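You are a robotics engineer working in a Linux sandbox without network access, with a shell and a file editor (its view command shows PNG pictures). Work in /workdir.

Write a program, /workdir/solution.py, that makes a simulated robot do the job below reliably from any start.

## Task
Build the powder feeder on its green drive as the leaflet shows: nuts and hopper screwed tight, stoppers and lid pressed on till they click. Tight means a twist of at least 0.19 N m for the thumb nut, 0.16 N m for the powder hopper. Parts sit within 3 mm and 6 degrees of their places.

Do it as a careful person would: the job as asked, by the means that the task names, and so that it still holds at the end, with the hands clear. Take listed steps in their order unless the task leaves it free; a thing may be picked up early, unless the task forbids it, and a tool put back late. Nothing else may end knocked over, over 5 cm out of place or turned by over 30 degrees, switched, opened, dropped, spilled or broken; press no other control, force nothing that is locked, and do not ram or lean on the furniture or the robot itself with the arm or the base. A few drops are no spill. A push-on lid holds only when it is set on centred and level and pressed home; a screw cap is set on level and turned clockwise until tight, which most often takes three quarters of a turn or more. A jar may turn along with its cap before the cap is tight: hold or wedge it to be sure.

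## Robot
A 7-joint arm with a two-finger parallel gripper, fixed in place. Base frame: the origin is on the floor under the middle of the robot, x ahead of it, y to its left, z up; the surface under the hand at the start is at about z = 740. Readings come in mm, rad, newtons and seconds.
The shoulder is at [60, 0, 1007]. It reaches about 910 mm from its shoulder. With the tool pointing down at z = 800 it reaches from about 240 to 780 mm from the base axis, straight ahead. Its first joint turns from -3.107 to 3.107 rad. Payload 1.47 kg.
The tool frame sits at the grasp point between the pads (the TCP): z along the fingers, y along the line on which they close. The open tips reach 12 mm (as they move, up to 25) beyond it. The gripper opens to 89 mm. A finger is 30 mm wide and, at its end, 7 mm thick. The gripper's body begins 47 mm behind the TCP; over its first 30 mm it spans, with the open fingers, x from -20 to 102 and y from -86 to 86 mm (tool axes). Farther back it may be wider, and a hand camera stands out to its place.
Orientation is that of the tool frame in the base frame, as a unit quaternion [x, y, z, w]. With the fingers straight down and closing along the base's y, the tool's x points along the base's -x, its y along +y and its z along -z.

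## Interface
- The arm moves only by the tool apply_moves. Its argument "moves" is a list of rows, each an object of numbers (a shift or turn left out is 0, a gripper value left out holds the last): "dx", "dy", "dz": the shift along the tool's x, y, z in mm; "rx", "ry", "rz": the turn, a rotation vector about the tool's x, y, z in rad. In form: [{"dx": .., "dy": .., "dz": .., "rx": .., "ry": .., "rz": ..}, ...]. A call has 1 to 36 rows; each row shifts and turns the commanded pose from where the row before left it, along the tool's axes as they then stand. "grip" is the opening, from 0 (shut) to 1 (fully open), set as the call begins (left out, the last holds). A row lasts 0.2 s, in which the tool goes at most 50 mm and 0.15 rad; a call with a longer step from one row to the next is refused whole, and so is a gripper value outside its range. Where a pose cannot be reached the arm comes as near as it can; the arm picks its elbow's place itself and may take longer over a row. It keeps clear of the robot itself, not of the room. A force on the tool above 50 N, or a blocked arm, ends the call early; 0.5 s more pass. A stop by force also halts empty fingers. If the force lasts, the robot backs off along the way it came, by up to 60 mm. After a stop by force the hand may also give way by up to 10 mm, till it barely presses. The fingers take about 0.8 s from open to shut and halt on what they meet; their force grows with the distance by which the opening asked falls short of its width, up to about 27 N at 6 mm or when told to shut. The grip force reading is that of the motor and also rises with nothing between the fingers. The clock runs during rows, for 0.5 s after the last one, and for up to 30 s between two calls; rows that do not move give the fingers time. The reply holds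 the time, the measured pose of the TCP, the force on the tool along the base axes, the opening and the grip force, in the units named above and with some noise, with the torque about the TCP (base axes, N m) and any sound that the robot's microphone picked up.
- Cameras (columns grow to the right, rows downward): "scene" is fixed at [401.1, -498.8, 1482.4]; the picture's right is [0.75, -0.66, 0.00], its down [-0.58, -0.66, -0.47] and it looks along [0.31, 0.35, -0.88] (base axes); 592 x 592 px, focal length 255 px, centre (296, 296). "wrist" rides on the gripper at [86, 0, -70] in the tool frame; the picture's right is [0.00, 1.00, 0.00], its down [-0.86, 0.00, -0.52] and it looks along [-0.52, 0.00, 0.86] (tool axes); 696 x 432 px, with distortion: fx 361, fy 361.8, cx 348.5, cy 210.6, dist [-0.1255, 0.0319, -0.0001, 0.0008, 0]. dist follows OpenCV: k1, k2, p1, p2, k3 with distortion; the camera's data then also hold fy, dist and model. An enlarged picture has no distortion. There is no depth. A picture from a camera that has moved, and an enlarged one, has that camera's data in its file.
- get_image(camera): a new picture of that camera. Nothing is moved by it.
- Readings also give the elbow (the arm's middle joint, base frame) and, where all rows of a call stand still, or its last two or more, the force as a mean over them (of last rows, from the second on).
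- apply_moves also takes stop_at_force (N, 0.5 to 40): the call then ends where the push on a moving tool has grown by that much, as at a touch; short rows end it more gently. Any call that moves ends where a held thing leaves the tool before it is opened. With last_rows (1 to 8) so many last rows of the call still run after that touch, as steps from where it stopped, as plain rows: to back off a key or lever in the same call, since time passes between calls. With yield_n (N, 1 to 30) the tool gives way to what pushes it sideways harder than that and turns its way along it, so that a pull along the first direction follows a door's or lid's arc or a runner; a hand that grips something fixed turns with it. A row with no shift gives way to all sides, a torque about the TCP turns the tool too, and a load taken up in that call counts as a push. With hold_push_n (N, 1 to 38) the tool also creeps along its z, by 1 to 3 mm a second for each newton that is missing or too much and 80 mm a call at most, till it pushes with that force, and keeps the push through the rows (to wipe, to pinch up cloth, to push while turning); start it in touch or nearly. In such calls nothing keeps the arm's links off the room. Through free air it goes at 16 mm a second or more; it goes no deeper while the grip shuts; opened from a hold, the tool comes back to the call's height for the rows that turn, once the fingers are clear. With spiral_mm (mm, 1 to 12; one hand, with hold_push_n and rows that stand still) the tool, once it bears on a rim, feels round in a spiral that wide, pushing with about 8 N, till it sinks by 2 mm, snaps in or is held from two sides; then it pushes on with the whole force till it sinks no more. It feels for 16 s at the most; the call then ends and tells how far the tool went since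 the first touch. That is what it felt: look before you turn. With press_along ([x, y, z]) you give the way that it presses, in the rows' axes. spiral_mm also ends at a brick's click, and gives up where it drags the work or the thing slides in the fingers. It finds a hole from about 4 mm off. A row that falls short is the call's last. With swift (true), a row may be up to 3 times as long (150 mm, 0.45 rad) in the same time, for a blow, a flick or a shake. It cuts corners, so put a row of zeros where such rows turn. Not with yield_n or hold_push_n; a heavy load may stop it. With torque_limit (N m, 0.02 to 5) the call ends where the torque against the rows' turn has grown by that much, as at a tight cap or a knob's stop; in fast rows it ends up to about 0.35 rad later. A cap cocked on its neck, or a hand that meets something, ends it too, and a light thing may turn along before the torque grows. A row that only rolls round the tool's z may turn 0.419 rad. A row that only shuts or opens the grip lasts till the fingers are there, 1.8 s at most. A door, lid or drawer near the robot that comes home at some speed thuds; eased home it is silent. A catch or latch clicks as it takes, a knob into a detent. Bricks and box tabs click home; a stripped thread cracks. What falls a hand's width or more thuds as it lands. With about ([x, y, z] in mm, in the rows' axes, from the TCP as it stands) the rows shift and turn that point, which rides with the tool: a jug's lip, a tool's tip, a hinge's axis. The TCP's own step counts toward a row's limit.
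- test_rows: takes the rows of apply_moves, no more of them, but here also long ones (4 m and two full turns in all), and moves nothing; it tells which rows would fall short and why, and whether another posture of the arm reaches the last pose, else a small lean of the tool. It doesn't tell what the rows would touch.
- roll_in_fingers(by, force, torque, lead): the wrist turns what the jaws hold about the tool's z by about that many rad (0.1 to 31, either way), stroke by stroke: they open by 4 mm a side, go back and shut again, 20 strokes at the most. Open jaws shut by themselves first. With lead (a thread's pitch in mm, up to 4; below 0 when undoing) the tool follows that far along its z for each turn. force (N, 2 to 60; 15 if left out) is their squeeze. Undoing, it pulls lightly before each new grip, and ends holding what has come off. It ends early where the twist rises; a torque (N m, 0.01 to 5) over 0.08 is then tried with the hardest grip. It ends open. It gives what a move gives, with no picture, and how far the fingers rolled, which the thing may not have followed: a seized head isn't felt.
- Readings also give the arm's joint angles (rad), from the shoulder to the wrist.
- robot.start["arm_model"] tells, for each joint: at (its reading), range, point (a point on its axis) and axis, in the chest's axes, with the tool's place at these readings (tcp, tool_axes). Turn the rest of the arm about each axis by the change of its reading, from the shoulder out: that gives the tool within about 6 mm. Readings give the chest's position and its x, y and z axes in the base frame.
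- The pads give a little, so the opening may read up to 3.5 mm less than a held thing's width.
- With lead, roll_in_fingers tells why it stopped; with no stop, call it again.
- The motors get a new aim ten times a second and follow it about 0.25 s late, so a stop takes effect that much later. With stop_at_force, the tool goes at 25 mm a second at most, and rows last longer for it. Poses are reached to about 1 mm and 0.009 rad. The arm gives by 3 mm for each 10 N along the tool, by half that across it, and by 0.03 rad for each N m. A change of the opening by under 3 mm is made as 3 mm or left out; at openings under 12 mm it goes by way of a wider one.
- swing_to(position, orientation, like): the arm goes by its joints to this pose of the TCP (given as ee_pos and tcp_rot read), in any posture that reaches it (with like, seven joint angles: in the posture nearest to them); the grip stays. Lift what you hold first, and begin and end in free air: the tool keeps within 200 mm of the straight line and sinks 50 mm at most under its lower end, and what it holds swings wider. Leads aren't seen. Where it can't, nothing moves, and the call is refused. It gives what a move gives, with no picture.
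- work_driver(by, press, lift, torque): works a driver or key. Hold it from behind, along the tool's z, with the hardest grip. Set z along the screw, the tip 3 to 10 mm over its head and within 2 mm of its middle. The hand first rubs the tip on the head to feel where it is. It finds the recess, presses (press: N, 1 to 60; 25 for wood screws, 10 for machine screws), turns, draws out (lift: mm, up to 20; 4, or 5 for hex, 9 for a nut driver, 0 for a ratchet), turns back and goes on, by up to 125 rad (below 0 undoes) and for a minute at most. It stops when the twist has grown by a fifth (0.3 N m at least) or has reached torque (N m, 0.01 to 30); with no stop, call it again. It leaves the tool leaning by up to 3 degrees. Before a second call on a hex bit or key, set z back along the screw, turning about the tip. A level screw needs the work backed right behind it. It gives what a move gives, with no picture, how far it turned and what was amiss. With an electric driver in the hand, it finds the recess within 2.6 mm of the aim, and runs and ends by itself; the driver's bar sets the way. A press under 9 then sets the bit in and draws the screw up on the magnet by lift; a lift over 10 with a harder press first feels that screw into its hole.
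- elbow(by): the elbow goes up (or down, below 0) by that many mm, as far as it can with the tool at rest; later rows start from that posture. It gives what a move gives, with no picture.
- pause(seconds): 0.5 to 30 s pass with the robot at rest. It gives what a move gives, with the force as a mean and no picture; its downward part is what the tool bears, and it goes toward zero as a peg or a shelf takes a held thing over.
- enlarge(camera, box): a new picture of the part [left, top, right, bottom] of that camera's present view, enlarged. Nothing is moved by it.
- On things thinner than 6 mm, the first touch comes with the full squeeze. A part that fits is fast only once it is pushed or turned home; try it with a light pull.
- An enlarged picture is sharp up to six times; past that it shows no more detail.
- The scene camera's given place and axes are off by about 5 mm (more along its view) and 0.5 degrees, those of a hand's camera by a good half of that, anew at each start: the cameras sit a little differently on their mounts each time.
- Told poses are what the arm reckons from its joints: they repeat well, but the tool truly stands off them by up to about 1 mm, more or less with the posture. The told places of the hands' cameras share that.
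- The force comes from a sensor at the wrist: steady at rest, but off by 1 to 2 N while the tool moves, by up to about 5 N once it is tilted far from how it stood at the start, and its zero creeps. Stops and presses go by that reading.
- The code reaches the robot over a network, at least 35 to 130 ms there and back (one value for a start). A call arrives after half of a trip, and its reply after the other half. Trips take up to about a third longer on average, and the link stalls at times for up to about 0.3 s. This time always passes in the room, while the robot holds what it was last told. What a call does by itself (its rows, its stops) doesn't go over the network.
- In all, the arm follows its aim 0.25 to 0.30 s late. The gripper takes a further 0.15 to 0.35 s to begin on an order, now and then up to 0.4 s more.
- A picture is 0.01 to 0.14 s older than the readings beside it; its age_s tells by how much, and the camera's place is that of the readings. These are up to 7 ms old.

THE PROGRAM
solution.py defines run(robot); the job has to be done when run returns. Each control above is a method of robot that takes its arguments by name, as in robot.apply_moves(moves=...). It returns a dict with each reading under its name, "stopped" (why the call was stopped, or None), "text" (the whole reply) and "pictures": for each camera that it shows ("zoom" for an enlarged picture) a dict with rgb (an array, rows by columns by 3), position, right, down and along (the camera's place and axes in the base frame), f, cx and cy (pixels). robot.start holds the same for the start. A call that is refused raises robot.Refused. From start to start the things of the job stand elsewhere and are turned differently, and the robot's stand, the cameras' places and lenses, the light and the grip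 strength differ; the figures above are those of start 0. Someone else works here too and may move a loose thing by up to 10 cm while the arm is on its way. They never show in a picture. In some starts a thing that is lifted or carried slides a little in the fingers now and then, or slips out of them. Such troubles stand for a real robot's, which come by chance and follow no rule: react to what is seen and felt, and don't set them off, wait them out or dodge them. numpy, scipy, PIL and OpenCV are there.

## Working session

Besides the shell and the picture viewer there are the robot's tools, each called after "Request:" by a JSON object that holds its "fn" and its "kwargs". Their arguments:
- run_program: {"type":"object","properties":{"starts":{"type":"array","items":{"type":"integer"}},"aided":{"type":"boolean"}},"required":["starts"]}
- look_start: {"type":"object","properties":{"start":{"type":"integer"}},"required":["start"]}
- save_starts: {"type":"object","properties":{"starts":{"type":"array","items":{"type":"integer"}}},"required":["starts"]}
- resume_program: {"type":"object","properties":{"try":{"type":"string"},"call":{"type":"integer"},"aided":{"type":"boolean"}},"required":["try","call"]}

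Start 0 reads:
time: 0.0
ee_pos: [405.1, -63.5, 1045.5]
tcp_rot: [0.0, 1.0, -0.001, 0.0]
wrist_force: [0.0, 0.0, 0.0]
moment: [0.0, 0.0, 0.0]
finger_gap: 88.8
finger_force: 0.1
joint angles: [1.201, -0.944, -0.899, 2.178, -0.689, 1.651, -2.641]
elbow: [19.1, -218.0, 1204.9]
chest position: [0.1, 0.1, 1006.9]
chest axes: [[1.0, 0.0004, 0.0], [-0.0004, 1.0, 0.0], [0.0, 0.0, 1.0]]
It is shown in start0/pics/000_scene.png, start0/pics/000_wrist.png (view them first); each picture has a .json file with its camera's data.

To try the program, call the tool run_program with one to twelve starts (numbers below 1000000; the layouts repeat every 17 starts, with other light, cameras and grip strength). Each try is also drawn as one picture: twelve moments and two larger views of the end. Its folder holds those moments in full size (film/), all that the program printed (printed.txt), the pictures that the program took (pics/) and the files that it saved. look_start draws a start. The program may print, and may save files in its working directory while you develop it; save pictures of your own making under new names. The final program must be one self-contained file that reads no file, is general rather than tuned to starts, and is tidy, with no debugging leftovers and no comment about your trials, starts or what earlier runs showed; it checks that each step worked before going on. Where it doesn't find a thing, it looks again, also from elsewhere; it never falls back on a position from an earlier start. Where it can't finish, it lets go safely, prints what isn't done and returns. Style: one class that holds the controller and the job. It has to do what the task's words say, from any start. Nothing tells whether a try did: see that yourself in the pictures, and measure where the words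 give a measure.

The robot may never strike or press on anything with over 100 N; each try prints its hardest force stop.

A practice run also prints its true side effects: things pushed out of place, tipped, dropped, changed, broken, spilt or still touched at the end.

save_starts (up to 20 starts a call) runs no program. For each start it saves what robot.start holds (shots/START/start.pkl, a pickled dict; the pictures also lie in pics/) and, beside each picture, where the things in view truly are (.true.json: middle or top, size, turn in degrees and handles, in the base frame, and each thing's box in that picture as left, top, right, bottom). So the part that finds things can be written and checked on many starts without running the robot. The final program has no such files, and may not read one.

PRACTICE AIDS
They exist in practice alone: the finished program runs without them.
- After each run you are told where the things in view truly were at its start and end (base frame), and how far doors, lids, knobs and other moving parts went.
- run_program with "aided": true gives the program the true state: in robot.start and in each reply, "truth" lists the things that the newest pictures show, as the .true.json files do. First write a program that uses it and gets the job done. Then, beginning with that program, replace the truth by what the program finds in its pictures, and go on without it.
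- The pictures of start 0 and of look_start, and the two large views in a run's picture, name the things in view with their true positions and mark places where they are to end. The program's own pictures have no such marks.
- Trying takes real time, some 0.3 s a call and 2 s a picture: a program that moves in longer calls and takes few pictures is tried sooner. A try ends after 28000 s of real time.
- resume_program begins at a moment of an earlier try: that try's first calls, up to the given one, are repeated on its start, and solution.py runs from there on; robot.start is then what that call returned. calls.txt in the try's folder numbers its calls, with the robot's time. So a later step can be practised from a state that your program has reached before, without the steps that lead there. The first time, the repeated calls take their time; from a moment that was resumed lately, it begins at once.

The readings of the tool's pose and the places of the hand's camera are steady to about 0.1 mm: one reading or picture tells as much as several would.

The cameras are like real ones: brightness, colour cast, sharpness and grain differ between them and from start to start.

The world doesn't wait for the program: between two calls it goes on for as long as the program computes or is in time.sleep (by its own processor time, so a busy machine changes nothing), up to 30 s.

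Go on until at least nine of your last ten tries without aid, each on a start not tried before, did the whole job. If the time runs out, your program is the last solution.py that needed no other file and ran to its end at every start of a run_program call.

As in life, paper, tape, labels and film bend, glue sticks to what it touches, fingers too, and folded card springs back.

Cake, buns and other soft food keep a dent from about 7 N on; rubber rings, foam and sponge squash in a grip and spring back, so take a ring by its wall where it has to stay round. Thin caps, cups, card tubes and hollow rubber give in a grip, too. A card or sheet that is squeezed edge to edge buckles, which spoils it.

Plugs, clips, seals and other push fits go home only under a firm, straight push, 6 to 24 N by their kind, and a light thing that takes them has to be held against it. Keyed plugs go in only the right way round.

```bash
cd /workdir; ls -laR . | head -50; cat start0/pics/*.json; nproc; free -g; python3 -c "import numpy, scipy, cv2; print(numpy.__version__, scipy.__version__, cv2.__version__)"
```

```text
.:
total 16
drwxr-xr-x  4 agent agent 4096 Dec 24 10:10 .
drwxr-xr-x 22 root  root  4096 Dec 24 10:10 ..
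drwxr-xr-x  2 agent agent 4096 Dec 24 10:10 pics
drwxr-xr-x  3 agent agent 4096 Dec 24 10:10 start0

./pics:
total 8
drwxr-xr-x 2 agent agent 4096 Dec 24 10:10 .
drwxr-xr-x 4 agent agent 4096 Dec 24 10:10 ..

./start0:
total 12
drwxr-xr-x 3 agent agent 4096 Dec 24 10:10 .
drwxr-xr-x 4 agent agent 4096 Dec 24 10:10 ..
drwxr-xr-x 2 agent agent 4096 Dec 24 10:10 pics

./start0/pics:
total 820
drwxr-xr-x 2 agent agent   4096 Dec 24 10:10 .
drwxr-xr-x 3 agent agent   4096 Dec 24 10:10 ..
-rw-r--r-- 1 agent agent    197 Jan  1  1970 000_scene.json
-rw-r--r-- 1 agent agent 474540 Jan  1  1970 000_scene.png
-rw-r--r-- 1 agent agent    274 Jan  1  1970 000_wrist.json
-rw-r--r-- 1 agent agent 346837 Jan  1  1970 000_wrist.png
{"position": [401.1, -498.8, 1482.4], "right": [0.7488, -0.6628, 0.0], "down": [-0.5837, -0.6594, -0.4738], "along": [0.3141, 0.3548, -0.8806], "f": 255.3, "cx": 296.0, "cy": 296.0, "age_s": 0.097}{"position": [318.3, -64.1, 1115.9], "right": [-0.0006, 1.0, -0.0023], "down": [0.8558, 0.0017, 0.5174], "along": [0.5174, -0.0016, -0.8558], "f": 361.0, "cx": 348.5, "cy": 210.6, "fy": 361.8, "dist": [-0.1255, 0.0319, -0.0001, 0.0008, 0], "model": "radial", "age_s": 0.079}2
               total        used        free      shared  buff/cache   available
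Mem:               3           0           3           0           0           3
Swap:              0           0           0
2.3.5 1.16.1 4.12.0
```

View /workdir/start0/pics/000_scene.png

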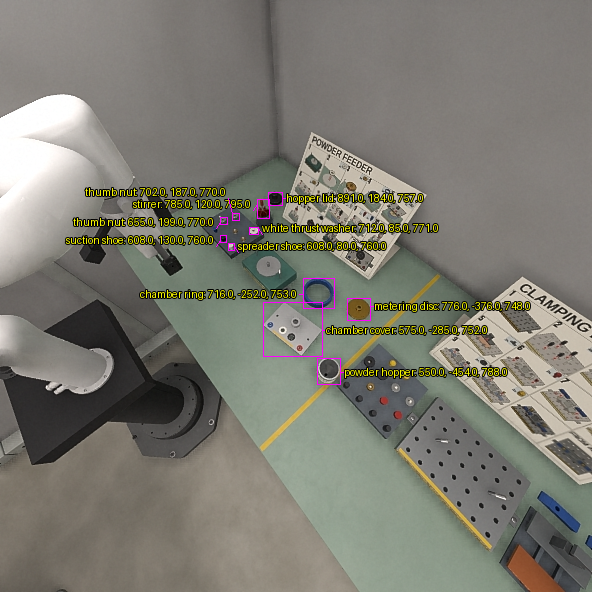

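View /workdir/start0/pics/000_wrist.png

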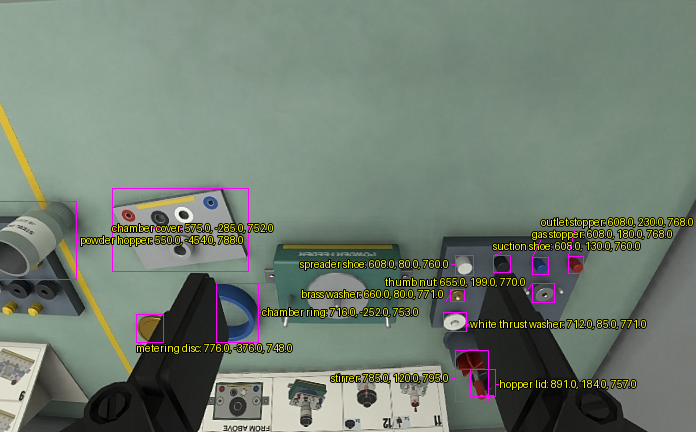

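Request:
{"fn": "save_starts", "kwargs": {"starts": [0,1,2,3,4,5,6,7,8,9,10,11,12,13,14,15,16]}}

```text
shots/0: start.pkl, pics/000_scene.true.json, pics/000_wrist.true.json
shots/1: start.pkl, pics/000_scene.true.json, pics/000_wrist.true.json
shots/2: start.pkl, pics/000_scene.true.json, pics/000_wrist.true.json
shots/3: start.pkl, pics/000_scene.true.json, pics/000_wrist.true.json
shots/4: start.pkl, pics/000_scene.true.json, pics/000_wrist.true.json
shots/5: start.pkl, pics/000_scene.true.json, pics/000_wrist.true.json
shots/6: start.pkl, pics/000_scene.true.json, pics/000_wrist.true.json
shots/7: start.pkl, pics/000_scene.true.json, pics/000_wrist.true.json
shots/8: start.pkl, pics/000_scene.true.json, pics/000_wrist.true.json
shots/9: start.pkl, pics/000_scene.true.json, pics/000_wrist.true.json
shots/10: start.pkl, pics/000_scene.true.json, pics/000_wrist.true.json
shots/11: start.pkl, pics/000_scene.true.json, pics/000_wrist.true.json
shots/12: start.pkl, pics/000_scene.true.json, pics/000_wrist.true.json
shots/13: start.pkl, pics/000_scene.true.json, pics/000_wrist.true.json
shots/14: start.pkl, pics/000_scene.true.json, pics/000_wrist.true.json
shots/15: start.pkl, pics/000_scene.true.json, pics/000_wrist.true.json
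shots/16: start.pkl, pics/000_scene.true.json, pics/000_wrist.true.json
```

Request:
{"fn": "look_start", "kwargs": {"start": 1}}

```text
time: 0.0
ee_pos: [438.8, -29.2, 1081.1]
tcp_rot: [-0.001, 1.0, -0.001, 0.0]
wrist_force: [0.0, 0.0, 0.0]
moment: [0.0, 0.0, 0.0]
finger_gap: 88.7
finger_force: 0.0
joint angles: [1.323, -0.78, -0.935, 2.005, -0.606, 1.651, -2.642]
elbow: [56.1, -188.9, 1237.0]
chest position: [-0.1, 0.1, 1006.9]
chest axes: [[1.0, 0.0004, 0.0], [-0.0004, 1.0, 0.0], [0.0, 0.0, 1.0]]
pictures: runs/002_start1/pics/000_scene.png, runs/002_start1/pics/000_wrist.png
```

```bash
cd /workdir; cat shots/0/pics/000_scene.true.json; echo; cat shots/0/pics/000_wrist.true.json; echo; ls shots/0 shots/0/pics; python3 -c "
import pickle
d=pickle.load(open('shots/0/start.pkl','rb'))
for k,v in d.items():
    if k!='pictures': print(k, v)
    else:
        for c,p in v.items(): print(c, {a:(b if a!='rgb' else b.shape) for a,b in p.items()})
"
```

```text
{"time_s": 0.0, "things": [{"name": "white thrust washer", "centre": [712.0, 85.0, 771.0], "size": [32.0, 30.0, 4.0], "yaw": 90.0, "tilt": 0, "foot_top_z": [769.0, 773.0], "box": [249, 227, 258, 234]}, {"name": "metering disc", "centre": [776.0, -376.0, 748.0], "size": [74.0, 74.0, 16.0], "yaw": 104.0, "tilt": 0, "foot_top_z": [740.0, 756.0], "box": [347, 298, 370, 320]}, {"name": "chamber ring", "centre": [716.0, -252.0, 753.0], "size": [98.0, 98.0, 26.0], "yaw": 110.0, "tilt": 0, "foot_top_z": [740.0, 766.0], "box": [303, 278, 334, 308]}, {"name": "chamber cover", "centre": [575.0, -285.0, 752.0], "size": [152.0, 102.0, 24.0], "yaw": -81.0, "tilt": 0, "foot_top_z": [740.0, 764.0], "box": [263, 302, 322, 356]}, {"name": "brass washer", "centre": [660.0, 80.0, 771.0], "size": [18.0, 17.0, 4.0], "yaw": 90.0, "tilt":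 0, "foot_top_z": [769.0, 773.0]}, {"name": "spreader shoe", "centre": [608.0, 80.0, 760.0], "size": [18.0, 18.0, 35.0], "yaw": 90.0, "tilt": 0, "foot_top_z": [743.0, 778.0], "box": [228, 243, 234, 250]}, {"name": "suction shoe", "centre": [608.0, 130.0, 760.0], "size": [18.0, 18.0, 35.0], "yaw": 90.0, "tilt": 0, "foot_top_z": [743.0, 778.0], "box": [220, 235, 226, 242]}, {"name": "stirrer", "centre": [785.0, 120.0, 795.0], "size": [44.0, 40.0, 102.0], "yaw": 90.0, "tilt": 0, "foot_top_z": [744.0, 846.0], "box": [257, 199, 269, 218]}, {"name": "thumb nut", "centre": [702.0, 187.0, 770.0], "size": [25.0, 25.0, 17.0], "yaw": 90.0, "tilt": 0, "foot_top_z": [762.0, 779.0], "box": [232, 213, 239, 220]}, {"name": "thumb nut", "centre": [655.0, 199.0, 770.0], "size": [25.0, 25.0, 17.0], "yaw": 98.0, "tilt": 0, "foot_top_z": [762.0, 779.0], "box": [220, 217, 227, 224]}, {"name": "gas stopper", "centre": [608.0, 180.0, 768.0], "size": [14.0, 14.0, 28.0], "yaw": 90.0, "tilt": 0, "foot_top_z": [754.0, 782.0]}, {"name": "outlet stopper", "centre": [608.0, 230.0, 768.0], "size": [14.0, 14.0, 28.0], "yaw": 90.0, "tilt": 0, "foot_top_z": [754.0, 782.0]}, {"name": "powder hopper", "centre": [550.0, -454.0, 788.0], "size": [54.0, 54.0, 96.0], "yaw": -87.0, "tilt": 0, "foot_top_z": [740.0, 836.0], "box": [317, 358, 340, 384]}, {"name": "hopper lid", "centre": [891.0, 184.0, 757.0], "size": [60.0, 60.0, 34.0], "yaw": 69.0, "tilt": 0, "foot_top_z": [740.0, 774.0], "box": [268, 192, 282, 205]}]}
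{"time_s": 0.0, "things": [{"name": "white thrust washer", "centre": [712.0, 85.0, 771.0], "size": [32.0, 30.0, 4.0], "yaw": 90.0, "tilt": 0, "foot_top_z": [769.0, 773.0], "box": [443, 312, 466, 331]}, {"name": "metering disc", "centre": [776.0, -376.0, 748.0], "size": [74.0, 74.0, 16.0], "yaw": 104.0, "tilt": 0, "foot_top_z": [740.0, 756.0], "box": [136, 314, 163, 342]}, {"name": "chamber ring", "centre": [716.0, -252.0, 753.0], "size": [98.0, 98.0, 26.0], "yaw": 110.0, "tilt": 0, "foot_top_z": [740.0, 766.0], "box": [216, 283, 258, 342]}, {"name": "chamber cover", "centre": [575.0, -285.0, 752.0], "size": [152.0, 102.0, 24.0], "yaw": -81.0, "tilt": 0, "foot_top_z": [740.0, 764.0], "box": [112, 188, 248, 271]}, {"name": "brass washer", "centre": [660.0, 80.0, 771.0], "size": [18.0, 17.0, 4.0], "yaw": 90.0, "tilt": 0, "foot_top_z": [769.0, 773.0], "box": [450, 289, 464, 301]}, {"name": "spreader shoe", "centre": [608.0, 80.0, 760.0], "size": [18.0, 18.0, 35.0], "yaw": 90.0, "tilt": 0, "foot_top_z": [743.0, 778.0], "box": [455, 255, 473, 275]}, {"name": "suction shoe", "centre": [608.0, 130.0, 760.0], "size": [18.0, 18.0, 35.0], "yaw": 90.0, "tilt": 0, "foot_top_z": [743.0, 778.0], "box": [493, 255, 510, 272]}, {"name": "stirrer", "centre": [785.0, 120.0, 795.0], "size": [44.0, 40.0, 102.0], "yaw": 90.0, "tilt": 0, "foot_top_z": [744.0, 846.0], "box": [455, 350, 488, 401]}, {"name": "thumb nut", "centre": [702.0, 187.0, 770.0], "size": [25.0, 25.0, 17.0], "yaw": 90.0, "tilt": 0, "foot_top_z": [762.0, 779.0]}, {"name": "thumb nut", "centre": [655.0, 199.0, 770.0], "size": [25.0, 25.0, 17.0], "yaw": 98.0, "tilt": 0, "foot_top_z": [762.0, 779.0], "box": [532, 283, 554, 302]}, {"name": "gas stopper", "centre": [608.0, 180.0, 768.0], "size": [14.0, 14.0, 28.0], "yaw": 90.0, "tilt":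 0, "foot_top_z": [754.0, 782.0], "box": [532, 257, 548, 274]}, {"name": "outlet stopper", "centre": [608.0, 230.0, 768.0], "size": [14.0, 14.0, 28.0], "yaw": 90.0, "tilt": 0, "foot_top_z": [754.0, 782.0], "box": [568, 256, 583, 273]}, {"name": "powder hopper", "centre": [550.0, -454.0, 788.0], "size": [54.0, 54.0, 96.0], "yaw": -87.0, "tilt": 0, "foot_top_z": [740.0, 836.0], "box": [-12, 201, 76, 279]}, {"name": "hopper lid", "centre": [891.0, 184.0, 757.0], "size": [60.0, 60.0, 34.0], "yaw": 69.0, "tilt": 0, "foot_top_z": [740.0, 774.0], "box": [470, 369, 495, 396]}]}
shots/0:
pics
start.pkl

shots/0/pics:
000_scene.json
000_scene.png
000_scene.true.json
000_wrist.json
000_wrist.png
000_wrist.true.json
stopped None
text time: 0.0
ee_pos: [405.1, -63.5, 1045.5]
tcp_rot: [0.0, 1.0, -0.001, 0.0]
wrist_force: [0.0, 0.0, 0.0]
moment: [0.0, 0.0, 0.0]
finger_gap: 88.8
finger_force: 0.1
joint angles: [1.201, -0.944, -0.899, 2.178, -0.689, 1.651, -2.641]
elbow: [19.1, -218.0, 1204.9]
chest position: [0.1, 0.1, 1006.9]
chest axes: [[1.0, 0.0004, 0.0], [-0.0004, 1.0, 0.0], [0.0, 0.0, 1.0]]
time 0.0
ee_pos [405.1, -63.5, 1045.5]
tcp_rot [0.0, 1.0, -0.001, 0.0]
wrist_force [0.0, 0.0, 0.0]
moment [0.0, 0.0, 0.0]
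finger_gap 88.8
finger_force 0.1
joint angles [1.201, -0.944, -0.899, 2.178, -0.689, 1.651, -2.641]
elbow [19.1, -218.0, 1204.9]
chest position [0.1, 0.1, 1006.9]
chest axes [[1.0, 0.0004, 0.0], [-0.0004, 1.0, 0.0], [0.0, 0.0, 1.0]]
scene {'position': array([ 401.1, -498.8, 1482.4]), 'right': array([ 0.7488, -0.6628,  0.    ]), 'down': array([-0.5837, -0.6594, -0.4738]), 'along': array([ 0.3141,  0.3548, -0.8806]), 'f': 255.3, 'cx': 296.0, 'cy': 296.0, 'age_s': 0.097, 'rgb': (592, 592, 3)}
wrist {'position': array([ 318.3,  -64.1, 1115.9]), 'right': array([-6.0e-04,  1.0e+00, -2.3e-03]), 'down': array([0.8558, 0.0017, 0.5174]), 'along': array([ 0.5174, -0.0016, -0.8558]), 'f': 361.0, 'cx': 348.5, 'cy': 210.6, 'fy': 361.8, 'dist': array([-1.255e-01,  3.190e-02, -1.000e-04,  8.000e-04,  0.000e+00]), 'model': 'radial', 'age_s': 0.079, 'rgb': (432, 696, 3)}
arm_model {'at': [1.20061, -0.94352, -0.89832, 2.17782, -0.68958, 1.65126, -2.64068], 'range': [[-3.05433, 3.05433], [-2.02458, 2.05949], [-3.05433, 3.05433], [-0.05236, 3.15905], [-3.05433, 3.05433], [-1.65806, 3.10669], [-3.05433, 3.05433]], 'point': [[60.0, 0.0, 0.0], [60.0, 0.0, 0.0], [-25.8, -221.1, 172.0], [19.4, -218.1, 198.5], [338.4, -99.9, 285.3], [338.4, -99.9, 285.3], [405.1, -63.6, 188.2]], 'axis': [[0.0, 0.0, 1.0], [-0.9323, 0.3618, 0.0], [-0.2929, -0.7548, 0.587], [-0.4146, 0.6534, 0.6334], [0.8747, 0.478, 0.0794], [-0.4795, 0.8776, -0.0011], [-0.0003, -0.0015, -1.0]], 'slides': [False, False, False, False, False, False, False], 'tcp': [405.1, -63.8, 38.5], 'tool_axes': [[-1.0, 0.0009, 0.0003], [0.0009, 1.0, -0.0015], [-0.0003, -0.0015, -1.0]]}
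```

View /workdir/runs/002_start1/pics/000_scene.png

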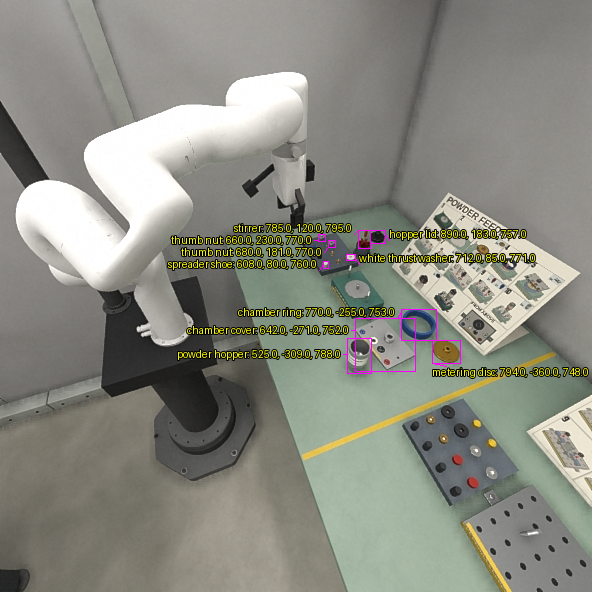

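```bash
cd /workdir; python3 -c "
import json,pickle,collections
T=collections.defaultdict(list)
for s in range(17):
    d=pickle.load(open(f'shots/{s}/start.pkl','rb'))
    p=d['pictures']
    print(s,d['ee_pos'],d['tcp_rot'],d['chest position'],p['scene']['position'],p['scene']['f'],p['scene']['rgb'].shape,p['wrist']['f'],p['wrist']['rgb'].shape, p['wrist']['dist'][:2], d['joint angles'])
    seen=[]
    for c in ('scene','wrist'):
        for t in json.load(open(f'shots/{s}/pics/000_{c}.true.json'))['things']:
            k=(t['name'],tuple(t['centre']))
            if k in seen: continue
            seen.append(k)
            T[t['name']].append((s,t['centre'],t['yaw'],t['tilt'],t['size']))
for n,l in T.items():
    print(n)
    for x in l: print('   ',x)
"
```

```text
0 [405.1, -63.5, 1045.5] [0.0, 1.0, -0.001, 0.0] [0.1, 0.1, 1006.9] [ 401.1 -498.8 1482.4] 255.3 (592, 592, 3) 361.0 (432, 696, 3) [-0.1255  0.0319] [1.201, -0.944, -0.899, 2.178, -0.689, 1.651, -2.641]
1 [438.8, -29.2, 1081.1] [-0.001, 1.0, -0.001, 0.0] [-0.1, 0.1, 1006.9] [ 220.9 -647.7 1482.9] 300.0 (592, 592, 3) 361.0 (432, 696, 3) [-0.1255  0.0319] [1.323, -0.78, -0.935, 2.005, -0.606, 1.651, -2.642]
2 [449.5, -143.8, 1024.8] [0.0, 1.0, 0.0, 0.0] [0.2, 0.1, 1007.0] [ 401.  -498.3 1322.5] 294.2 (592, 592, 3) 361.0 (432, 696, 3) [-0.1255  0.0319] [-0.763, -0.229, 0.37, 2.098, 0.087, 1.258, 2.714]
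3 [254.7, 297.8, 1042.6] [-0.001, 1.0, 0.0, 0.0] [-0.2, -0.0, 1006.9] [  52.  -647.7 1323.7] 265.9 (592, 592, 3) 361.0 (432, 696, 3) [-0.1255  0.0319] [0.988, -0.419, 0.003, 2.232, 0.0, 1.33, -2.152]
4 [415.0, -204.6, 1037.5] [0.0, 1.0, 0.001, 0.0] [0.0, 0.1, 1007.1] [ 400.7 -497.8 1322.9] 271.3 (592, 592, 3) 361.0 (432, 696, 3) [-0.1255  0.0319] [-0.686, -0.237, 0.147, 2.084, 0.037, 1.293, 2.587]
5 [391.4, 17.8, 1088.1] [0.002, 1.0, 0.002, 0.0] [-0.1, 0.0, 1007.2] [ 400.8 -647.3 1323.4] 300.5 (592, 592, 3) 361.0 (432, 696, 3) [-0.1255  0.0319] [1.487, -1.0, -0.806, 2.094, -0.672, 1.803, -2.349]
6 [389.2, -304.2, 1073.3] [0.0, 1.0, 0.0, 0.0] [0.1, -0.1, 1007.1] [ 401.1 -648.9 1482.3] 253.1 (592, 592, 3) 361.0 (432, 696, 3) [-0.1255  0.0319] [-0.501, -0.108, -0.23, 1.852, -0.026, 1.395, 2.417]
7 [517.5, -55.2, 1026.1] [0.0, 1.0, -0.001, 0.0] [-0.1, 0.1, 1007.1] [  52.4 -647.6 1324.5] 251.5 (592, 592, 3) 361.0 (432, 696, 3) [-0.1255  0.0319] [1.625, -0.819, -1.274, 1.878, -0.773, 1.569, -2.662]
8 [412.0, 54.4, 1123.1] [0.001, 1.0, -0.002, -0.001] [-0.1, 0.1, 1006.9] [ 222.1 -498.  1323.5] 258.2 (592, 592, 3) 361.0 (432, 696, 3) [-0.1255  0.0319] [1.438, -0.728, -0.812, 1.943, -0.511, 1.73, -2.456]
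9 [374.9, -115.5, 1085.7] [0.002, 1.0, 0.001, 0.0] [0.0, -0.2, 1007.0] [ 400.3 -647.5 1482.9] 274.9 (592, 592, 3) 361.0 (432, 696, 3) [-0.1255  0.0319] [-1.494, -0.771, 0.745, 2.122, 0.494, 1.632, 2.269]
10 [408.9, 185.5, 1066.6] [0.0, 1.0, -0.001, 0.0] [-0.1, -0.1, 1007.1] [ 221.6 -647.6 1323.4] 294.0 (592, 592, 3) 361.0 (432, 696, 3) [-0.1255  0.0319] [1.236, -0.363, -0.621, 2.042, -0.211, 1.403, -2.459]
11 [394.5, -241.8, 1052.9] [0.0, 1.0, 0.0, 0.0] [0.0, -0.1, 1007.0] [ 399.9 -647.3 1323.2] 261.5 (592, 592, 3) 361.0 (432, 696, 3) [-0.1255  0.0319] [-0.695, -0.225, 0.061, 2.032, 0.014, 1.335, 2.503]
12 [460.0, -220.5, 1115.2] [0.0, 1.0, 0.0, 0.0] [0.1, 0.1, 1006.9] [ 401.  -647.5 1323.2] 260.5 (592, 592, 3) 361.0 (432, 696, 3) [-0.1255  0.0319] [-0.52, -0.061, 0.016, 1.684, 0.002, 1.518, 2.635]
13 [368.0, 36.4, 1123.1] [0.001, 1.0, 0.001, 0.0] [-0.0, 0.1, 1007.0] [ 400.5 -647.1 1323.5] 283.0 (592, 592, 3) 361.0 (432, 696, 3) [-0.1255  0.0319] [1.302, -0.84, -0.675, 2.054, -0.492, 1.777, -2.438]
14 [396.7, -131.6, 1079.4] [0.001, 1.0, -0.001, 0.003] [0.0, -0.1, 1006.9] [ 400.  -498.4 1482.4] 293.8 (592, 592, 3) 361.0 (432, 696, 3) [-0.1255  0.0319] [-1.712, -0.819, 0.873, 2.066, 0.6, 1.653, 2.175]
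15 [269.6, 242.8, 1075.7] [0.0, 1.0, 0.0, 0.0] [0.0, 0.1, 1007.1] [ 400.2 -647.5 1483. ] 306.7 (592, 592, 3) 361.0 (432, 696, 3) [-0.1255  0.0319] [0.838, -0.536, 0.016, 2.224, 0.007, 1.454, -2.292]
16 [391.8, 13.7, 1057.4] [0.0, 1.0, 0.0, 0.0] [-0.0, 0.1, 1007.1] [ 221.3 -648.5 1482.6] 227.9 (592, 592, 3) 361.0 (432, 696, 3) [-0.1255  0.0319] [1.443, -1.025, -0.84, 2.187, -0.7, 1.737, -2.361]
white thrust washer
    (0, [712.0, 85.0, 771.0], 90.0, 0, [32.0, 30.0, 4.0])
    (1, [712.0, 85.0, 771.0], 90.0, 0, [32.0, 30.0, 4.0])
    (2, [712.0, 85.0, 771.0], 90.0, 0, [32.0, 30.0, 4.0])
    (3, [712.0, 85.0, 771.0], 90.0, 0, [32.0, 30.0, 4.0])
    (4, [712.0, 85.0, 771.0], 90.0, 0, [32.0, 30.0, 4.0])
    (5, [712.0, 85.0, 771.0], 90.0, 0, [32.0, 30.0, 4.0])
    (6, [712.0, 85.0, 771.0], 90.0, 0, [32.0, 30.0, 4.0])
    (7, [712.0, 85.0, 771.0], 90.0, 0, [32.0, 30.0, 4.0])
    (8, [712.0, 85.0, 771.0], 90.0, 0, [32.0, 30.0, 4.0])
    (9, [712.0, 85.0, 771.0], 90.0, 0, [32.0, 30.0, 4.0])
    (10, [712.0, 85.0, 771.0], 90.0, 0, [32.0, 30.0, 4.0])
    (11, [712.0, 85.0, 771.0], 90.0, 0, [32.0, 30.0, 4.0])
    (12, [712.0, 85.0, 771.0], 90.0, 0, [32.0, 30.0, 4.0])
    (13, [712.0, 85.0, 771.0], 90.0, 0, [32.0, 30.0, 4.0])
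    (14, [712.0, 85.0, 771.0], 90.0, 0, [32.0, 30.0, 4.0])
    (15, [712.0, 85.0, 771.0], 90.0, 0, [32.0, 30.0, 4.0])
    (16, [712.0, 85.0, 771.0], 90.0, 0, [32.0, 30.0, 4.0])
metering disc
    (0, [776.0, -376.0, 748.0], 104.0, 0, [74.0, 74.0, 16.0])
    (1, [794.0, -360.0, 748.0], 89.0, 0, [74.0, 74.0, 16.0])
    (2, [801.0, -395.0, 748.0], 75.0, 0, [74.0, 74.0, 16.0])
    (3, [744.0, -383.0, 748.0], 105.0, 0, [74.0, 74.0, 16.0])
    (4, [791.0, -412.0, 748.0], 90.0, 0, [74.0, 74.0, 16.0])
    (5, [751.0, -379.0, 748.0], 65.0, 0, [74.0, 74.0, 16.0])
    (6, [814.0, -388.0, 748.0], 126.0, 0, [74.0, 74.0, 16.0])
    (7, [780.0, -373.0, 748.0], 108.0, 0, [74.0, 74.0, 16.0])
    (8, [774.0, -405.0, 748.0], 104.0, 0, [74.0, 74.0, 16.0])
    (9, [749.0, -381.0, 748.0], 90.0, 0, [74.0, 74.0, 16.0])
    (10, [772.0, -412.0, 748.0], 102.0, 0, [74.0, 74.0, 16.0])
    (11, [836.0, -381.0, 748.0], 75.0, 0, [74.0, 74.0, 16.0])
    (12, [656.0, -292.0, 748.0], 86.0, 0, [74.0, 74.0, 16.0])
    (13, [730.0, -390.0, 748.0], 106.0, 0, [74.0, 74.0, 16.0])
    (14, [828.0, -374.0, 748.0], 126.0, 0, [74.0, 74.0, 16.0])
    (15, [739.0, -430.0, 748.0], 73.0, 0, [74.0, 74.0, 16.0])
    (16, [779.0, -375.0, 748.0], 88.0, 0, [74.0, 74.0, 16.0])
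chamber ring
    (0, [716.0, -252.0, 753.0], 110.0, 0, [98.0, 98.0, 26.0])
    (1, [770.0, -255.0, 753.0], 90.0, 0, [98.0, 98.0, 26.0])
    (2, [761.0, -212.0, 753.0], 76.0, 0, [98.0, 98.0, 26.0])
    (3, [744.0, -234.0, 753.0], 124.0, 0, [98.0, 98.0, 26.0])
    (4, [756.0, -239.0, 753.0], 65.0, 0, [98.0, 98.0, 26.0])
    (5, [705.0, -218.0, 753.0], 116.0, 0, [98.0, 98.0, 26.0])
    (6, [753.0, -201.0, 753.0], 90.0, 0, [98.0, 98.0, 26.0])
    (7, [740.0, -231.0, 753.0], 86.0, 0, [98.0, 98.0, 26.0])
    (8, [774.0, -226.0, 753.0], 89.0, 0, [98.0, 98.0, 26.0])
    (9, [681.0, -243.0, 753.0], 100.0, 0, [98.0, 98.0, 26.0])
    (10, [746.0, -187.0, 753.0], 85.0, 0, [98.0, 98.0, 26.0])
    (11, [700.0, -270.0, 753.0], 65.0, 0, [98.0, 98.0, 26.0])
    (12, [788.0, -147.0, 753.0], 112.0, 0, [98.0, 98.0, 26.0])
    (13, [769.0, -165.0, 753.0], 58.0, 0, [98.0, 98.0, 26.0])
    (14, [748.0, -200.0, 753.0], 86.0, 0, [98.0, 98.0, 26.0])
    (15, [716.0, -293.0, 753.0], 116.0, 0, [98.0, 98.0, 26.0])
    (16, [773.0, -209.0, 753.0], 62.0, 0, [98.0, 98.0, 26.0])
chamber cover
    (0, [575.0, -285.0, 752.0], -81.0, 0, [152.0, 102.0, 24.0])
    (1, [642.0, -271.0, 752.0], -83.0, 0, [152.0, 102.0, 24.0])
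    (2, [599.0, -285.0, 752.0], -108.0, 0, [152.0, 102.0, 24.0])
    (3, [565.0, -255.0, 752.0], -62.0, 0, [152.0, 102.0, 24.0])
    (4, [545.0, -253.0, 752.0], -59.0, 0, [152.0, 102.0, 24.0])
    (5, [531.0, -225.0, 752.0], -123.0, 0, [152.0, 102.0, 24.0])
    (6, [629.0, -287.0, 752.0], -94.0, 0, [152.0, 102.0, 24.0])
    (7, [590.0, -286.0, 752.0], -105.0, 0, [152.0, 102.0, 24.0])
    (8, [624.0, -283.0, 752.0], -117.0, 0, [152.0, 102.0, 24.0])
    (9, [522.0, -182.0, 752.0], -62.0, 0, [152.0, 102.0, 24.0])
    (10, [585.0, -302.0, 752.0], -81.0, 0, [152.0, 102.0, 24.0])
    (11, [515.0, -224.0, 752.0], -95.0, 0, [152.0, 102.0, 24.0])
    (12, [519.0, -283.0, 752.0], -114.0, 0, [152.0, 102.0, 24.0])
    (13, [526.0, -186.0, 752.0], -95.0, 0, [152.0, 102.0, 24.0])
    (14, [498.0, -268.0, 752.0], -51.0, 0, [152.0, 102.0, 24.0])
    (15, [547.0, -252.0, 752.0], -82.0, 0, [152.0, 102.0, 24.0])
    (16, [576.0, -273.0, 752.0], -61.0, 0, [152.0, 102.0, 24.0])
brass washer
    (0, [660.0, 80.0, 771.0], 90.0, 0, [18.0, 17.0, 4.0])
    (1, [660.0, 80.0, 771.0], 90.0, 0, [18.0, 17.0, 4.0])
    (1, [660.0, 130.0, 771.0], 90.0, 0, [18.0, 17.0, 4.0])
    (2, [660.0, 80.0, 771.0], 90.0, 0, [18.0, 17.0, 4.0])
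    (2, [660.0, 130.0, 771.0], 90.0, 0, [18.0, 17.0, 4.0])
    (3, [660.0, 80.0, 771.0], 90.0, 0, [18.0, 17.0, 4.0])
    (3, [660.0, 130.0, 771.0], 90.0, 0, [18.0, 17.0, 4.0])
    (4, [660.0, 80.0, 771.0], 90.0, 0, [18.0, 17.0, 4.0])
    (4, [660.0, 130.0, 771.0], 90.0, 0, [18.0, 17.0, 4.0])
    (5, [660.0, 80.0, 771.0], 90.0, 0, [18.0, 17.0, 4.0])
    (5, [660.0, 130.0, 771.0], 90.0, 0, [18.0, 17.0, 4.0])
    (6, [660.0, 80.0, 771.0], 90.0, 0, [18.0, 17.0, 4.0])
    (6, [660.0, 130.0, 771.0], 90.0, 0, [18.0, 17.0, 4.0])
    (7, [660.0, 80.0, 771.0], 90.0, 0, [18.0, 17.0, 4.0])
    (7, [660.0, 130.0, 771.0], 90.0, 0, [18.0, 17.0, 4.0])
    (8, [660.0, 80.0, 771.0], 90.0, 0, [18.0, 17.0, 4.0])
    (8, [660.0, 130.0, 771.0], 90.0, 0, [18.0, 17.0, 4.0])
    (9, [660.0, 80.0, 771.0], 90.0, 0, [18.0, 17.0, 4.0])
    (10, [660.0, 80.0, 771.0], 90.0, 0, [18.0, 17.0, 4.0])
    (10, [660.0, 130.0, 771.0], 90.0, 0, [18.0, 17.0, 4.0])
    (11, [660.0, 80.0, 771.0], 90.0, 0, [18.0, 17.0, 4.0])
    (11, [660.0, 130.0, 771.0], 90.0, 0, [18.0, 17.0, 4.0])
    (12, [660.0, 80.0, 771.0], 90.0, 0, [18.0, 17.0, 4.0])
    (12, [660.0, 130.0, 771.0], 90.0, 0, [18.0, 17.0, 4.0])
    (13, [660.0, 80.0, 771.0], 90.0, 0, [18.0, 17.0, 4.0])
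    (13, [660.0, 130.0, 771.0], 90.0, 0, [18.0, 17.0, 4.0])
    (14, [660.0, 130.0, 771.0], 90.0, 0, [18.0, 17.0, 4.0])
    (15, [660.0, 80.0, 771.0], 90.0, 0, [18.0, 17.0, 4.0])
    (15, [660.0, 130.0, 771.0], 90.0, 0, [18.0, 17.0, 4.0])
    (16, [660.0, 80.0, 771.0], 90.0, 0, [18.0, 17.0, 4.0])
    (16, [660.0, 130.0, 771.0], 90.0, 0, [18.0, 17.0, 4.0])
spreader shoe
    (0, [608.0, 80.0, 760.0], 90.0, 0, [18.0, 18.0, 35.0])
    (1, [608.0, 80.0, 760.0], 90.0, 0, [18.0, 18.0, 35.0])
    (2, [608.0, 80.0, 760.0], 90.0, 0, [18.0, 18.0, 35.0])
    (4, [608.0, 80.0, 760.0], 90.0, 0, [18.0, 18.0, 35.0])
    (5, [608.0, 80.0, 760.0], 90.0, 0, [18.0, 18.0, 35.0])
    (6, [608.0, 80.0, 760.0], 90.0, 0, [18.0, 18.0, 35.0])
    (7, [608.0, 80.0, 760.0], 90.0, 0, [18.0, 18.0, 35.0])
    (8, [608.0, 80.0, 760.0], 90.0, 0, [18.0, 18.0, 35.0])
    (9, [608.0, 80.0, 760.0], 90.0, 0, [18.0, 18.0, 35.0])
    (10, [608.0, 80.0, 760.0], 90.0, 0, [18.0, 18.0, 35.0])
    (11, [608.0, 80.0, 760.0], 90.0, 0, [18.0, 18.0, 35.0])
    (12, [608.0, 80.0, 760.0], 90.0, 0, [18.0, 18.0, 35.0])
    (13, [608.0, 80.0, 760.0], 90.0, 0, [18.0, 18.0, 35.0])
    (14, [608.0, 80.0, 760.0], 90.0, 0, [18.0, 18.0, 35.0])
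    (15, [608.0, 80.0, 760.0], 90.0, 0, [18.0, 18.0, 35.0])
    (16, [608.0, 80.0, 760.0], 90.0, 0, [18.0, 18.0, 35.0])
suction shoe
    (0, [608.0, 130.0, 760.0], 90.0, 0, [18.0, 18.0, 35.0])
    (1, [608.0, 130.0, 760.0], 90.0, 0, [18.0, 18.0, 35.0])
    (2, [608.0, 130.0, 760.0], 90.0, 0, [18.0, 18.0, 35.0])
    (3, [608.0, 130.0, 760.0], 90.0, 0, [18.0, 18.0, 35.0])
    (4, [608.0, 130.0, 760.0], 90.0, 0, [18.0, 18.0, 35.0])
    (5, [608.0, 130.0, 760.0], 90.0, 0, [18.0, 18.0, 35.0])
    (6, [608.0, 130.0, 760.0], 90.0, 0, [18.0, 18.0, 35.0])
    (7, [608.0, 130.0, 760.0], 90.0, 0, [18.0, 18.0, 35.0])
    (8, [608.0, 130.0, 760.0], 90.0, 0, [18.0, 18.0, 35.0])
    (9, [608.0, 130.0, 760.0], 90.0, 0, [18.0, 18.0, 35.0])
    (10, [608.0, 130.0, 760.0], 90.0, 0, [18.0, 18.0, 35.0])
    (11, [608.0, 130.0, 760.0], 90.0, 0, [18.0, 18.0, 35.0])
    (12, [608.0, 130.0, 760.0], 90.0, 0, [18.0, 18.0, 35.0])
    (13, [608.0, 130.0, 760.0], 90.0, 0, [18.0, 18.0, 35.0])
    (14, [608.0, 130.0, 760.0], 90.0, 0, [18.0, 18.0, 35.0])
    (15, [608.0, 130.0, 760.0], 90.0, 0, [18.0, 18.0, 35.0])
    (16, [608.0, 130.0, 760.0], 90.0, 0, [18.0, 18.0, 35.0])
stirrer
    (0, [785.0, 120.0, 795.0], 90.0, 0, [44.0, 40.0, 102.0])
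    (1, [785.0, 120.0, 795.0], 90.0, 0, [44.0, 40.0, 102.0])
    (2, [785.0, 120.0, 795.0], 90.0, 0, [44.0, 40.0, 102.0])
    (3, [785.0, 120.0, 795.0], 90.0, 0, [44.0, 40.0, 102.0])
    (4, [785.0, 120.0, 795.0], 90.0, 0, [44.0, 40.0, 102.0])
    (5, [785.0, 120.0, 795.0], 90.0, 0, [44.0, 40.0, 102.0])
    (6, [785.0, 120.0, 795.0], 90.0, 0, [44.0, 40.0, 102.0])
    (7, [785.0, 120.0, 795.0], 90.0, 0, [44.0, 40.0, 102.0])
    (8, [785.0, 120.0, 795.0], 90.0, 0, [44.0, 40.0, 102.0])
    (9, [785.0, 120.0, 795.0], 90.0, 0, [44.0, 40.0, 102.0])
    (10, [785.0, 120.0, 795.0], 90.0, 0, [44.0, 40.0, 102.0])
    (11, [785.0, 120.0, 795.0], 90.0, 0, [44.0, 40.0, 102.0])
    (12, [785.0, 120.0, 795.0], 90.0, 0, [44.0, 40.0, 102.0])
    (13, [785.0, 120.0, 795.0], 90.0, 0, [44.0, 40.0, 102.0])
    (14, [785.0, 120.0, 795.0], 90.0, 0, [44.0, 40.0, 102.0])
    (15, [785.0, 120.0, 795.0], 90.0, 0, [44.0, 40.0, 102.0])
    (16, [785.0, 120.0, 795.0], 90.0, 0, [44.0, 40.0, 102.0])
thumb nut
    (0, [702.0, 187.0, 770.0], 90.0, 0, [25.0, 25.0, 17.0])
    (0, [655.0, 199.0, 770.0], 98.0, 0, [25.0, 25.0, 17.0])
    (1, [680.0, 181.0, 770.0], 91.0, 0, [25.0, 25.0, 17.0])
    (1, [660.0, 230.0, 770.0], 90.0, 0, [25.0, 25.0, 17.0])
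    (2, [698.0, 183.0, 770.0], 86.0, 0, [25.0, 25.0, 17.0])
    (2, [680.0, 240.0, 770.0], 85.0, 0, [25.0, 25.0, 17.0])
    (3, [695.0, 181.0, 770.0], 103.0, 0, [25.0, 25.0, 17.0])
    (3, [675.0, 235.0, 770.0], 96.0, 0, [25.0, 25.0, 17.0])
    (4, [698.0, 185.0, 770.0], 103.0, 0, [25.0, 25.0, 17.0])
    (4, [650.0, 167.0, 770.0], 93.0, 0, [25.0, 25.0, 17.0])
    (5, [668.0, 168.0, 770.0], 83.0, 0, [25.0, 25.0, 17.0])
    (5, [679.0, 216.0, 770.0], 93.0, 0, [25.0, 25.0, 17.0])
    (6, [674.0, 175.0, 770.0], 81.0, 0, [25.0, 25.0, 17.0])
    (6, [696.0, 226.0, 770.0], 103.0, 0, [25.0, 25.0, 17.0])
    (7, [649.0, 170.0, 770.0], 80.0, 0, [25.0, 25.0, 17.0])
    (7, [694.0, 234.0, 770.0], 97.0, 0, [25.0, 25.0, 17.0])
    (8, [701.0, 157.0, 770.0], 90.0, 0, [25.0, 25.0, 17.0])
    (8, [660.0, 230.0, 770.0], 110.0, 0, [25.0, 25.0, 17.0])
    (9, [660.0, 180.0, 770.0], 90.0, 0, [25.0, 25.0, 17.0])
    (9, [703.0, 229.0, 770.0], 85.0, 0, [25.0, 25.0, 17.0])
    (10, [701.0, 183.0, 770.0], 91.0, 0, [25.0, 25.0, 17.0])
    (10, [647.0, 222.0, 770.0], 108.0, 0, [25.0, 25.0, 17.0])
    (11, [691.0, 183.0, 770.0], 66.0, 0, [25.0, 25.0, 17.0])
    (11, [675.0, 232.0, 770.0], 89.0, 0, [25.0, 25.0, 17.0])
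    (12, [675.0, 176.0, 770.0], 92.0, 0, [25.0, 25.0, 17.0])
    (12, [698.0, 239.0, 770.0], 88.0, 0, [25.0, 25.0, 17.0])
    (13, [698.0, 159.0, 770.0], 97.0, 0, [25.0, 25.0, 17.0])
    (13, [661.0, 231.0, 770.0], 96.0, 0, [25.0, 25.0, 17.0])
    (14, [697.0, 166.0, 770.0], 93.0, 0, [25.0, 25.0, 17.0])
    (14, [646.0, 174.0, 770.0], 72.0, 0, [25.0, 25.0, 17.0])
    (15, [644.0, 173.0, 770.0], 95.0, 0, [25.0, 25.0, 17.0])
    (15, [688.0, 221.0, 770.0], 64.0, 0, [25.0, 25.0, 17.0])
    (16, [685.0, 185.0, 770.0], 92.0, 0, [25.0, 25.0, 17.0])
gas stopper
    (0, [608.0, 180.0, 768.0], 90.0, 0, [14.0, 14.0, 28.0])
    (1, [608.0, 180.0, 768.0], 90.0, 0, [14.0, 14.0, 28.0])
    (2, [608.0, 180.0, 768.0], 90.0, 0, [14.0, 14.0, 28.0])
    (3, [608.0, 180.0, 768.0], 90.0, 0, [14.0, 14.0, 28.0])
    (4, [608.0, 180.0, 768.0], 90.0, 0, [14.0, 14.0, 28.0])
    (5, [608.0, 180.0, 768.0], 90.0, 0, [14.0, 14.0, 28.0])
    (6, [608.0, 180.0, 768.0], 90.0, 0, [14.0, 14.0, 28.0])
    (7, [608.0, 180.0, 768.0], 90.0, 0, [14.0, 14.0, 28.0])
    (8, [608.0, 180.0, 768.0], 90.0, 0, [14.0, 14.0, 28.0])
    (9, [608.0, 180.0, 768.0], 90.0, 0, [14.0, 14.0, 28.0])
    (10, [608.0, 180.0, 768.0], 90.0, 0, [14.0, 14.0, 28.0])
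    (11, [608.0, 180.0, 768.0], 90.0, 0, [14.0, 14.0, 28.0])
    (12, [608.0, 180.0, 768.0], 90.0, 0, [14.0, 14.0, 28.0])
    (13, [608.0, 180.0, 768.0], 90.0, 0, [14.0, 14.0, 28.0])
    (14, [608.0, 180.0, 768.0], 90.0, 0, [14.0, 14.0, 28.0])
    (15, [608.0, 180.0, 768.0], 90.0, 0, [14.0, 14.0, 28.0])
    (16, [608.0, 180.0, 768.0], 90.0, 0, [14.0, 14.0, 28.0])
outlet stopper
    (0, [608.0, 230.0, 768.0], 90.0, 0, [14.0, 14.0, 28.0])
    (1, [608.0, 230.0, 768.0], 90.0, 0, [14.0, 14.0, 28.0])
    (2, [608.0, 230.0, 768.0], 90.0, 0, [14.0, 14.0, 28.0])
    (3, [608.0, 230.0, 768.0], 90.0, 0, [14.0, 14.0, 28.0])
    (4, [608.0, 230.0, 768.0], 90.0, 0, [14.0, 14.0, 28.0])
    (5, [608.0, 230.0, 768.0], 90.0, 0, [14.0, 14.0, 28.0])
    (6, [608.0, 230.0, 768.0], 90.0, 0, [14.0, 14.0, 28.0])
    (7, [608.0, 230.0, 768.0], 90.0, 0, [14.0, 14.0, 28.0])
    (8, [608.0, 230.0, 768.0], 90.0, 0, [14.0, 14.0, 28.0])
    (9, [608.0, 230.0, 768.0], 90.0, 0, [14.0, 14.0, 28.0])
    (10, [608.0, 230.0, 768.0], 90.0, 0, [14.0, 14.0, 28.0])
    (11, [608.0, 230.0, 768.0], 90.0, 0, [14.0, 14.0, 28.0])
    (12, [608.0, 230.0, 768.0], 90.0, 0, [14.0, 14.0, 28.0])
    (13, [608.0, 230.0, 768.0], 90.0, 0, [14.0, 14.0, 28.0])
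    (14, [608.0, 230.0, 768.0], 90.0, 0, [14.0, 14.0, 28.0])
    (15, [608.0, 230.0, 768.0], 90.0, 0, [14.0, 14.0, 28.0])
    (16, [608.0, 230.0, 768.0], 90.0, 0, [14.0, 14.0, 28.0])
powder hopper
    (0, [550.0, -454.0, 788.0], -87.0, 0, [54.0, 54.0, 96.0])
    (1, [525.0, -309.0, 788.0], -65.0, 0, [54.0, 54.0, 96.0])
    (2, [555.0, -444.0, 788.0], -129.0, 0, [54.0, 54.0, 96.0])
    (3, [554.0, -447.0, 788.0], -86.0, 0, [54.0, 54.0, 96.0])
    (4, [680.0, -369.0, 788.0], -73.0, 0, [54.0, 54.0, 96.0])
    (5, [634.0, -417.0, 788.0], -109.0, 0, [54.0, 54.0, 96.0])
    (6, [664.0, -437.0, 788.0], -119.0, 0, [54.0, 54.0, 96.0])
    (7, [621.0, -439.0, 788.0], -97.0, 0, [54.0, 54.0, 96.0])
    (8, [630.0, -431.0, 788.0], -93.0, 0, [54.0, 54.0, 96.0])
    (9, [581.0, -440.0, 788.0], -107.0, 0, [54.0, 54.0, 96.0])
    (10, [629.0, -445.0, 788.0], -91.0, 0, [54.0, 54.0, 96.0])
    (11, [636.0, -399.0, 788.0], -69.0, 0, [54.0, 54.0, 96.0])
    (12, [605.0, -431.0, 788.0], -129.0, 0, [54.0, 54.0, 96.0])
    (13, [570.0, -329.0, 788.0], -119.0, 0, [54.0, 54.0, 96.0])
    (14, [645.0, -324.0, 788.0], -67.0, 0, [54.0, 54.0, 96.0])
    (15, [510.0, -394.0, 788.0], -60.0, 0, [54.0, 54.0, 96.0])
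    (16, [684.0, -439.0, 788.0], -80.0, 0, [54.0, 54.0, 96.0])
hopper lid
    (0, [891.0, 184.0, 757.0], 69.0, 0, [60.0, 60.0, 34.0])
    (1, [890.0, 183.0, 757.0], 60.0, 0, [60.0, 60.0, 34.0])
    (2, [765.0, 245.0, 757.0], 96.0, 0, [60.0, 60.0, 34.0])
    (3, [835.0, 229.0, 757.0], 52.0, 0, [60.0, 60.0, 34.0])
    (4, [803.0, 230.0, 757.0], 70.0, 0, [60.0, 60.0, 34.0])
    (5, [764.0, 249.0, 757.0], 79.0, 0, [60.0, 60.0, 34.0])
    (6, [792.0, 220.0, 757.0], 95.0, 0, [60.0, 60.0, 34.0])
    (7, [783.0, 260.0, 757.0], 83.0, 0, [60.0, 60.0, 34.0])
    (8, [831.0, 248.0, 757.0], 97.0, 0, [60.0, 60.0, 34.0])
    (9, [793.0, 251.0, 757.0], 90.0, 0, [60.0, 60.0, 34.0])
    (10, [862.0, 233.0, 757.0], 111.0, 0, [60.0, 60.0, 34.0])
    (11, [774.0, 221.0, 757.0], 112.0, 0, [60.0, 60.0, 34.0])
    (12, [831.0, 226.0, 757.0], 92.0, 0, [60.0, 60.0, 34.0])
    (13, [654.0, 298.0, 757.0], 90.0, 0, [60.0, 60.0, 34.0])
    (14, [853.0, 217.0, 757.0], 78.0, 0, [60.0, 60.0, 34.0])
    (15, [778.0, 245.0, 757.0], 121.0, 0, [60.0, 60.0, 34.0])
    (16, [796.0, 198.0, 757.0], 74.0, 0, [60.0, 60.0, 34.0])
locating pin
    (4, [570.0, -511.0, 763.0], 90.0, 0, [16.0, 16.0, 41.0])
    (6, [570.0, -511.0, 763.0], 90.0, 0, [16.0, 16.0, 41.0])
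    (11, [570.0, -511.0, 763.0], 90.0, 0, [16.0, 16.0, 41.0])
```

```bash
mkdir -p /workdir/dev; cd /workdir; cat > dev/base.py <<'EOF'
import numpy as np, cv2, pickle
from scipy.spatial.transform import Rotation as Rot

DOWN = np.array([[-1., 0, 0], [0, 1, 0], [0, 0, -1]])

def ori(yaw=0.0, pitch=0.0):
    """yaw about base z (deg), pitch: fingers lean outward (deg)"""
    return Rot.from_euler('z', yaw, degrees=True).as_matrix() @ Rot.from_euler('y', -pitch, degrees=True).as_matrix() @ DOWN

class Arm:
    def __init__(s, robot):
        s.r = robot
        s.last = robot.start
        s.p = np.array(robot.start['ee_pos'], float)
        s.R = Rot.from_quat(robot.start['tcp_rot']).as_matrix()
        s.n = 0
    def sync(s):
        s.p = np.array(s.last['ee_pos'], float)
        s.R = Rot.from_quat(s.last['tcp_rot']).as_matrix()
    def rows(s, p, R, step=45, turn=0.14):
        p = np.array(p, float)
        rv = Rot.from_matrix(s.R.T @ R).as_rotvec()
        n = int(max(1, np.ceil(np.linalg.norm(p - s.p) / step), np.ceil(np.linalg.norm(rv) / turn)))
        out = []
        Rk = s.R
        d = (p - s.p) / n
        for k in range(n):
            l = Rk.T @ d
            out.append(dict(dx=l[0], dy=l[1], dz=l[2], rx=rv[0]/n, ry=rv[1]/n, rz=rv[2]/n))
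            Rk = Rk @ Rot.from_rotvec(rv/n).as_matrix()
        return [{k: float(v) for k, v in r.items()} for r in out]
    def go(s, p, R=None, step=45, **kw):
        s.sync()
        R = s.R if R is None else R
        rows = s.rows(p, R, step)
        while rows:
            s.last = s.r.apply_moves(moves=rows[:36], **kw)
            rows = rows[36:]
        s.sync()
        print('go', np.round(p,1), '->', s.last['ee_pos'], s.last['stopped'], s.last['wrist_force'], s.last['joint angles'])
        return s.last
    def snap(s, name, box=None, cam='wrist'):
        if box is None:
            r = s.r.get_image(camera=cam); pic = r['pictures'][cam]
        else:
            r = s.r.enlarge(camera=cam, box=box); pic = r['pictures']['zoom']
        cv2.imwrite(f'{name}.png', pic['rgb'][:, :, ::-1])
        pickle.dump(dict(pic=pic, pos=s.last['ee_pos'], rot=s.last['tcp_rot'], truth=r.get('truth')), open(f'{name}.pkl', 'wb'))
        return r
EOF
cat dev/base.py > solution.py; cat >> solution.py <<'EOF'

def run(robot):
    a = Arm(robot)
    r = a.go([600, -60, 1050], ori(0, 25))
    print(r['text']); print(r.keys(), r['pictures'].keys())
    r = a.snap('l0')
    print(r['text']); print(r.keys())
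    r = a.snap('l0z', [200, 150, 500, 400])
    print(r['text']); print({k:(v if k!='rgb' else v.shape) for k,v in r['pictures']['zoom'].items()})
    a.go([720, -60, 1000], ori(0, 25))
    a.snap('l1')
    a.go([630, -60, 900], ori(0, 0))
    a.snap('d0')
    a.go([630, 150, 900], ori(0, 0))
    a.snap('t0')
    a.go([600, -300, 930], ori(0, 0))
    a.snap('c0')
    a.snap('s0', [200,120,430,290], 'scene')
EOF
```

```text
(no output)
```

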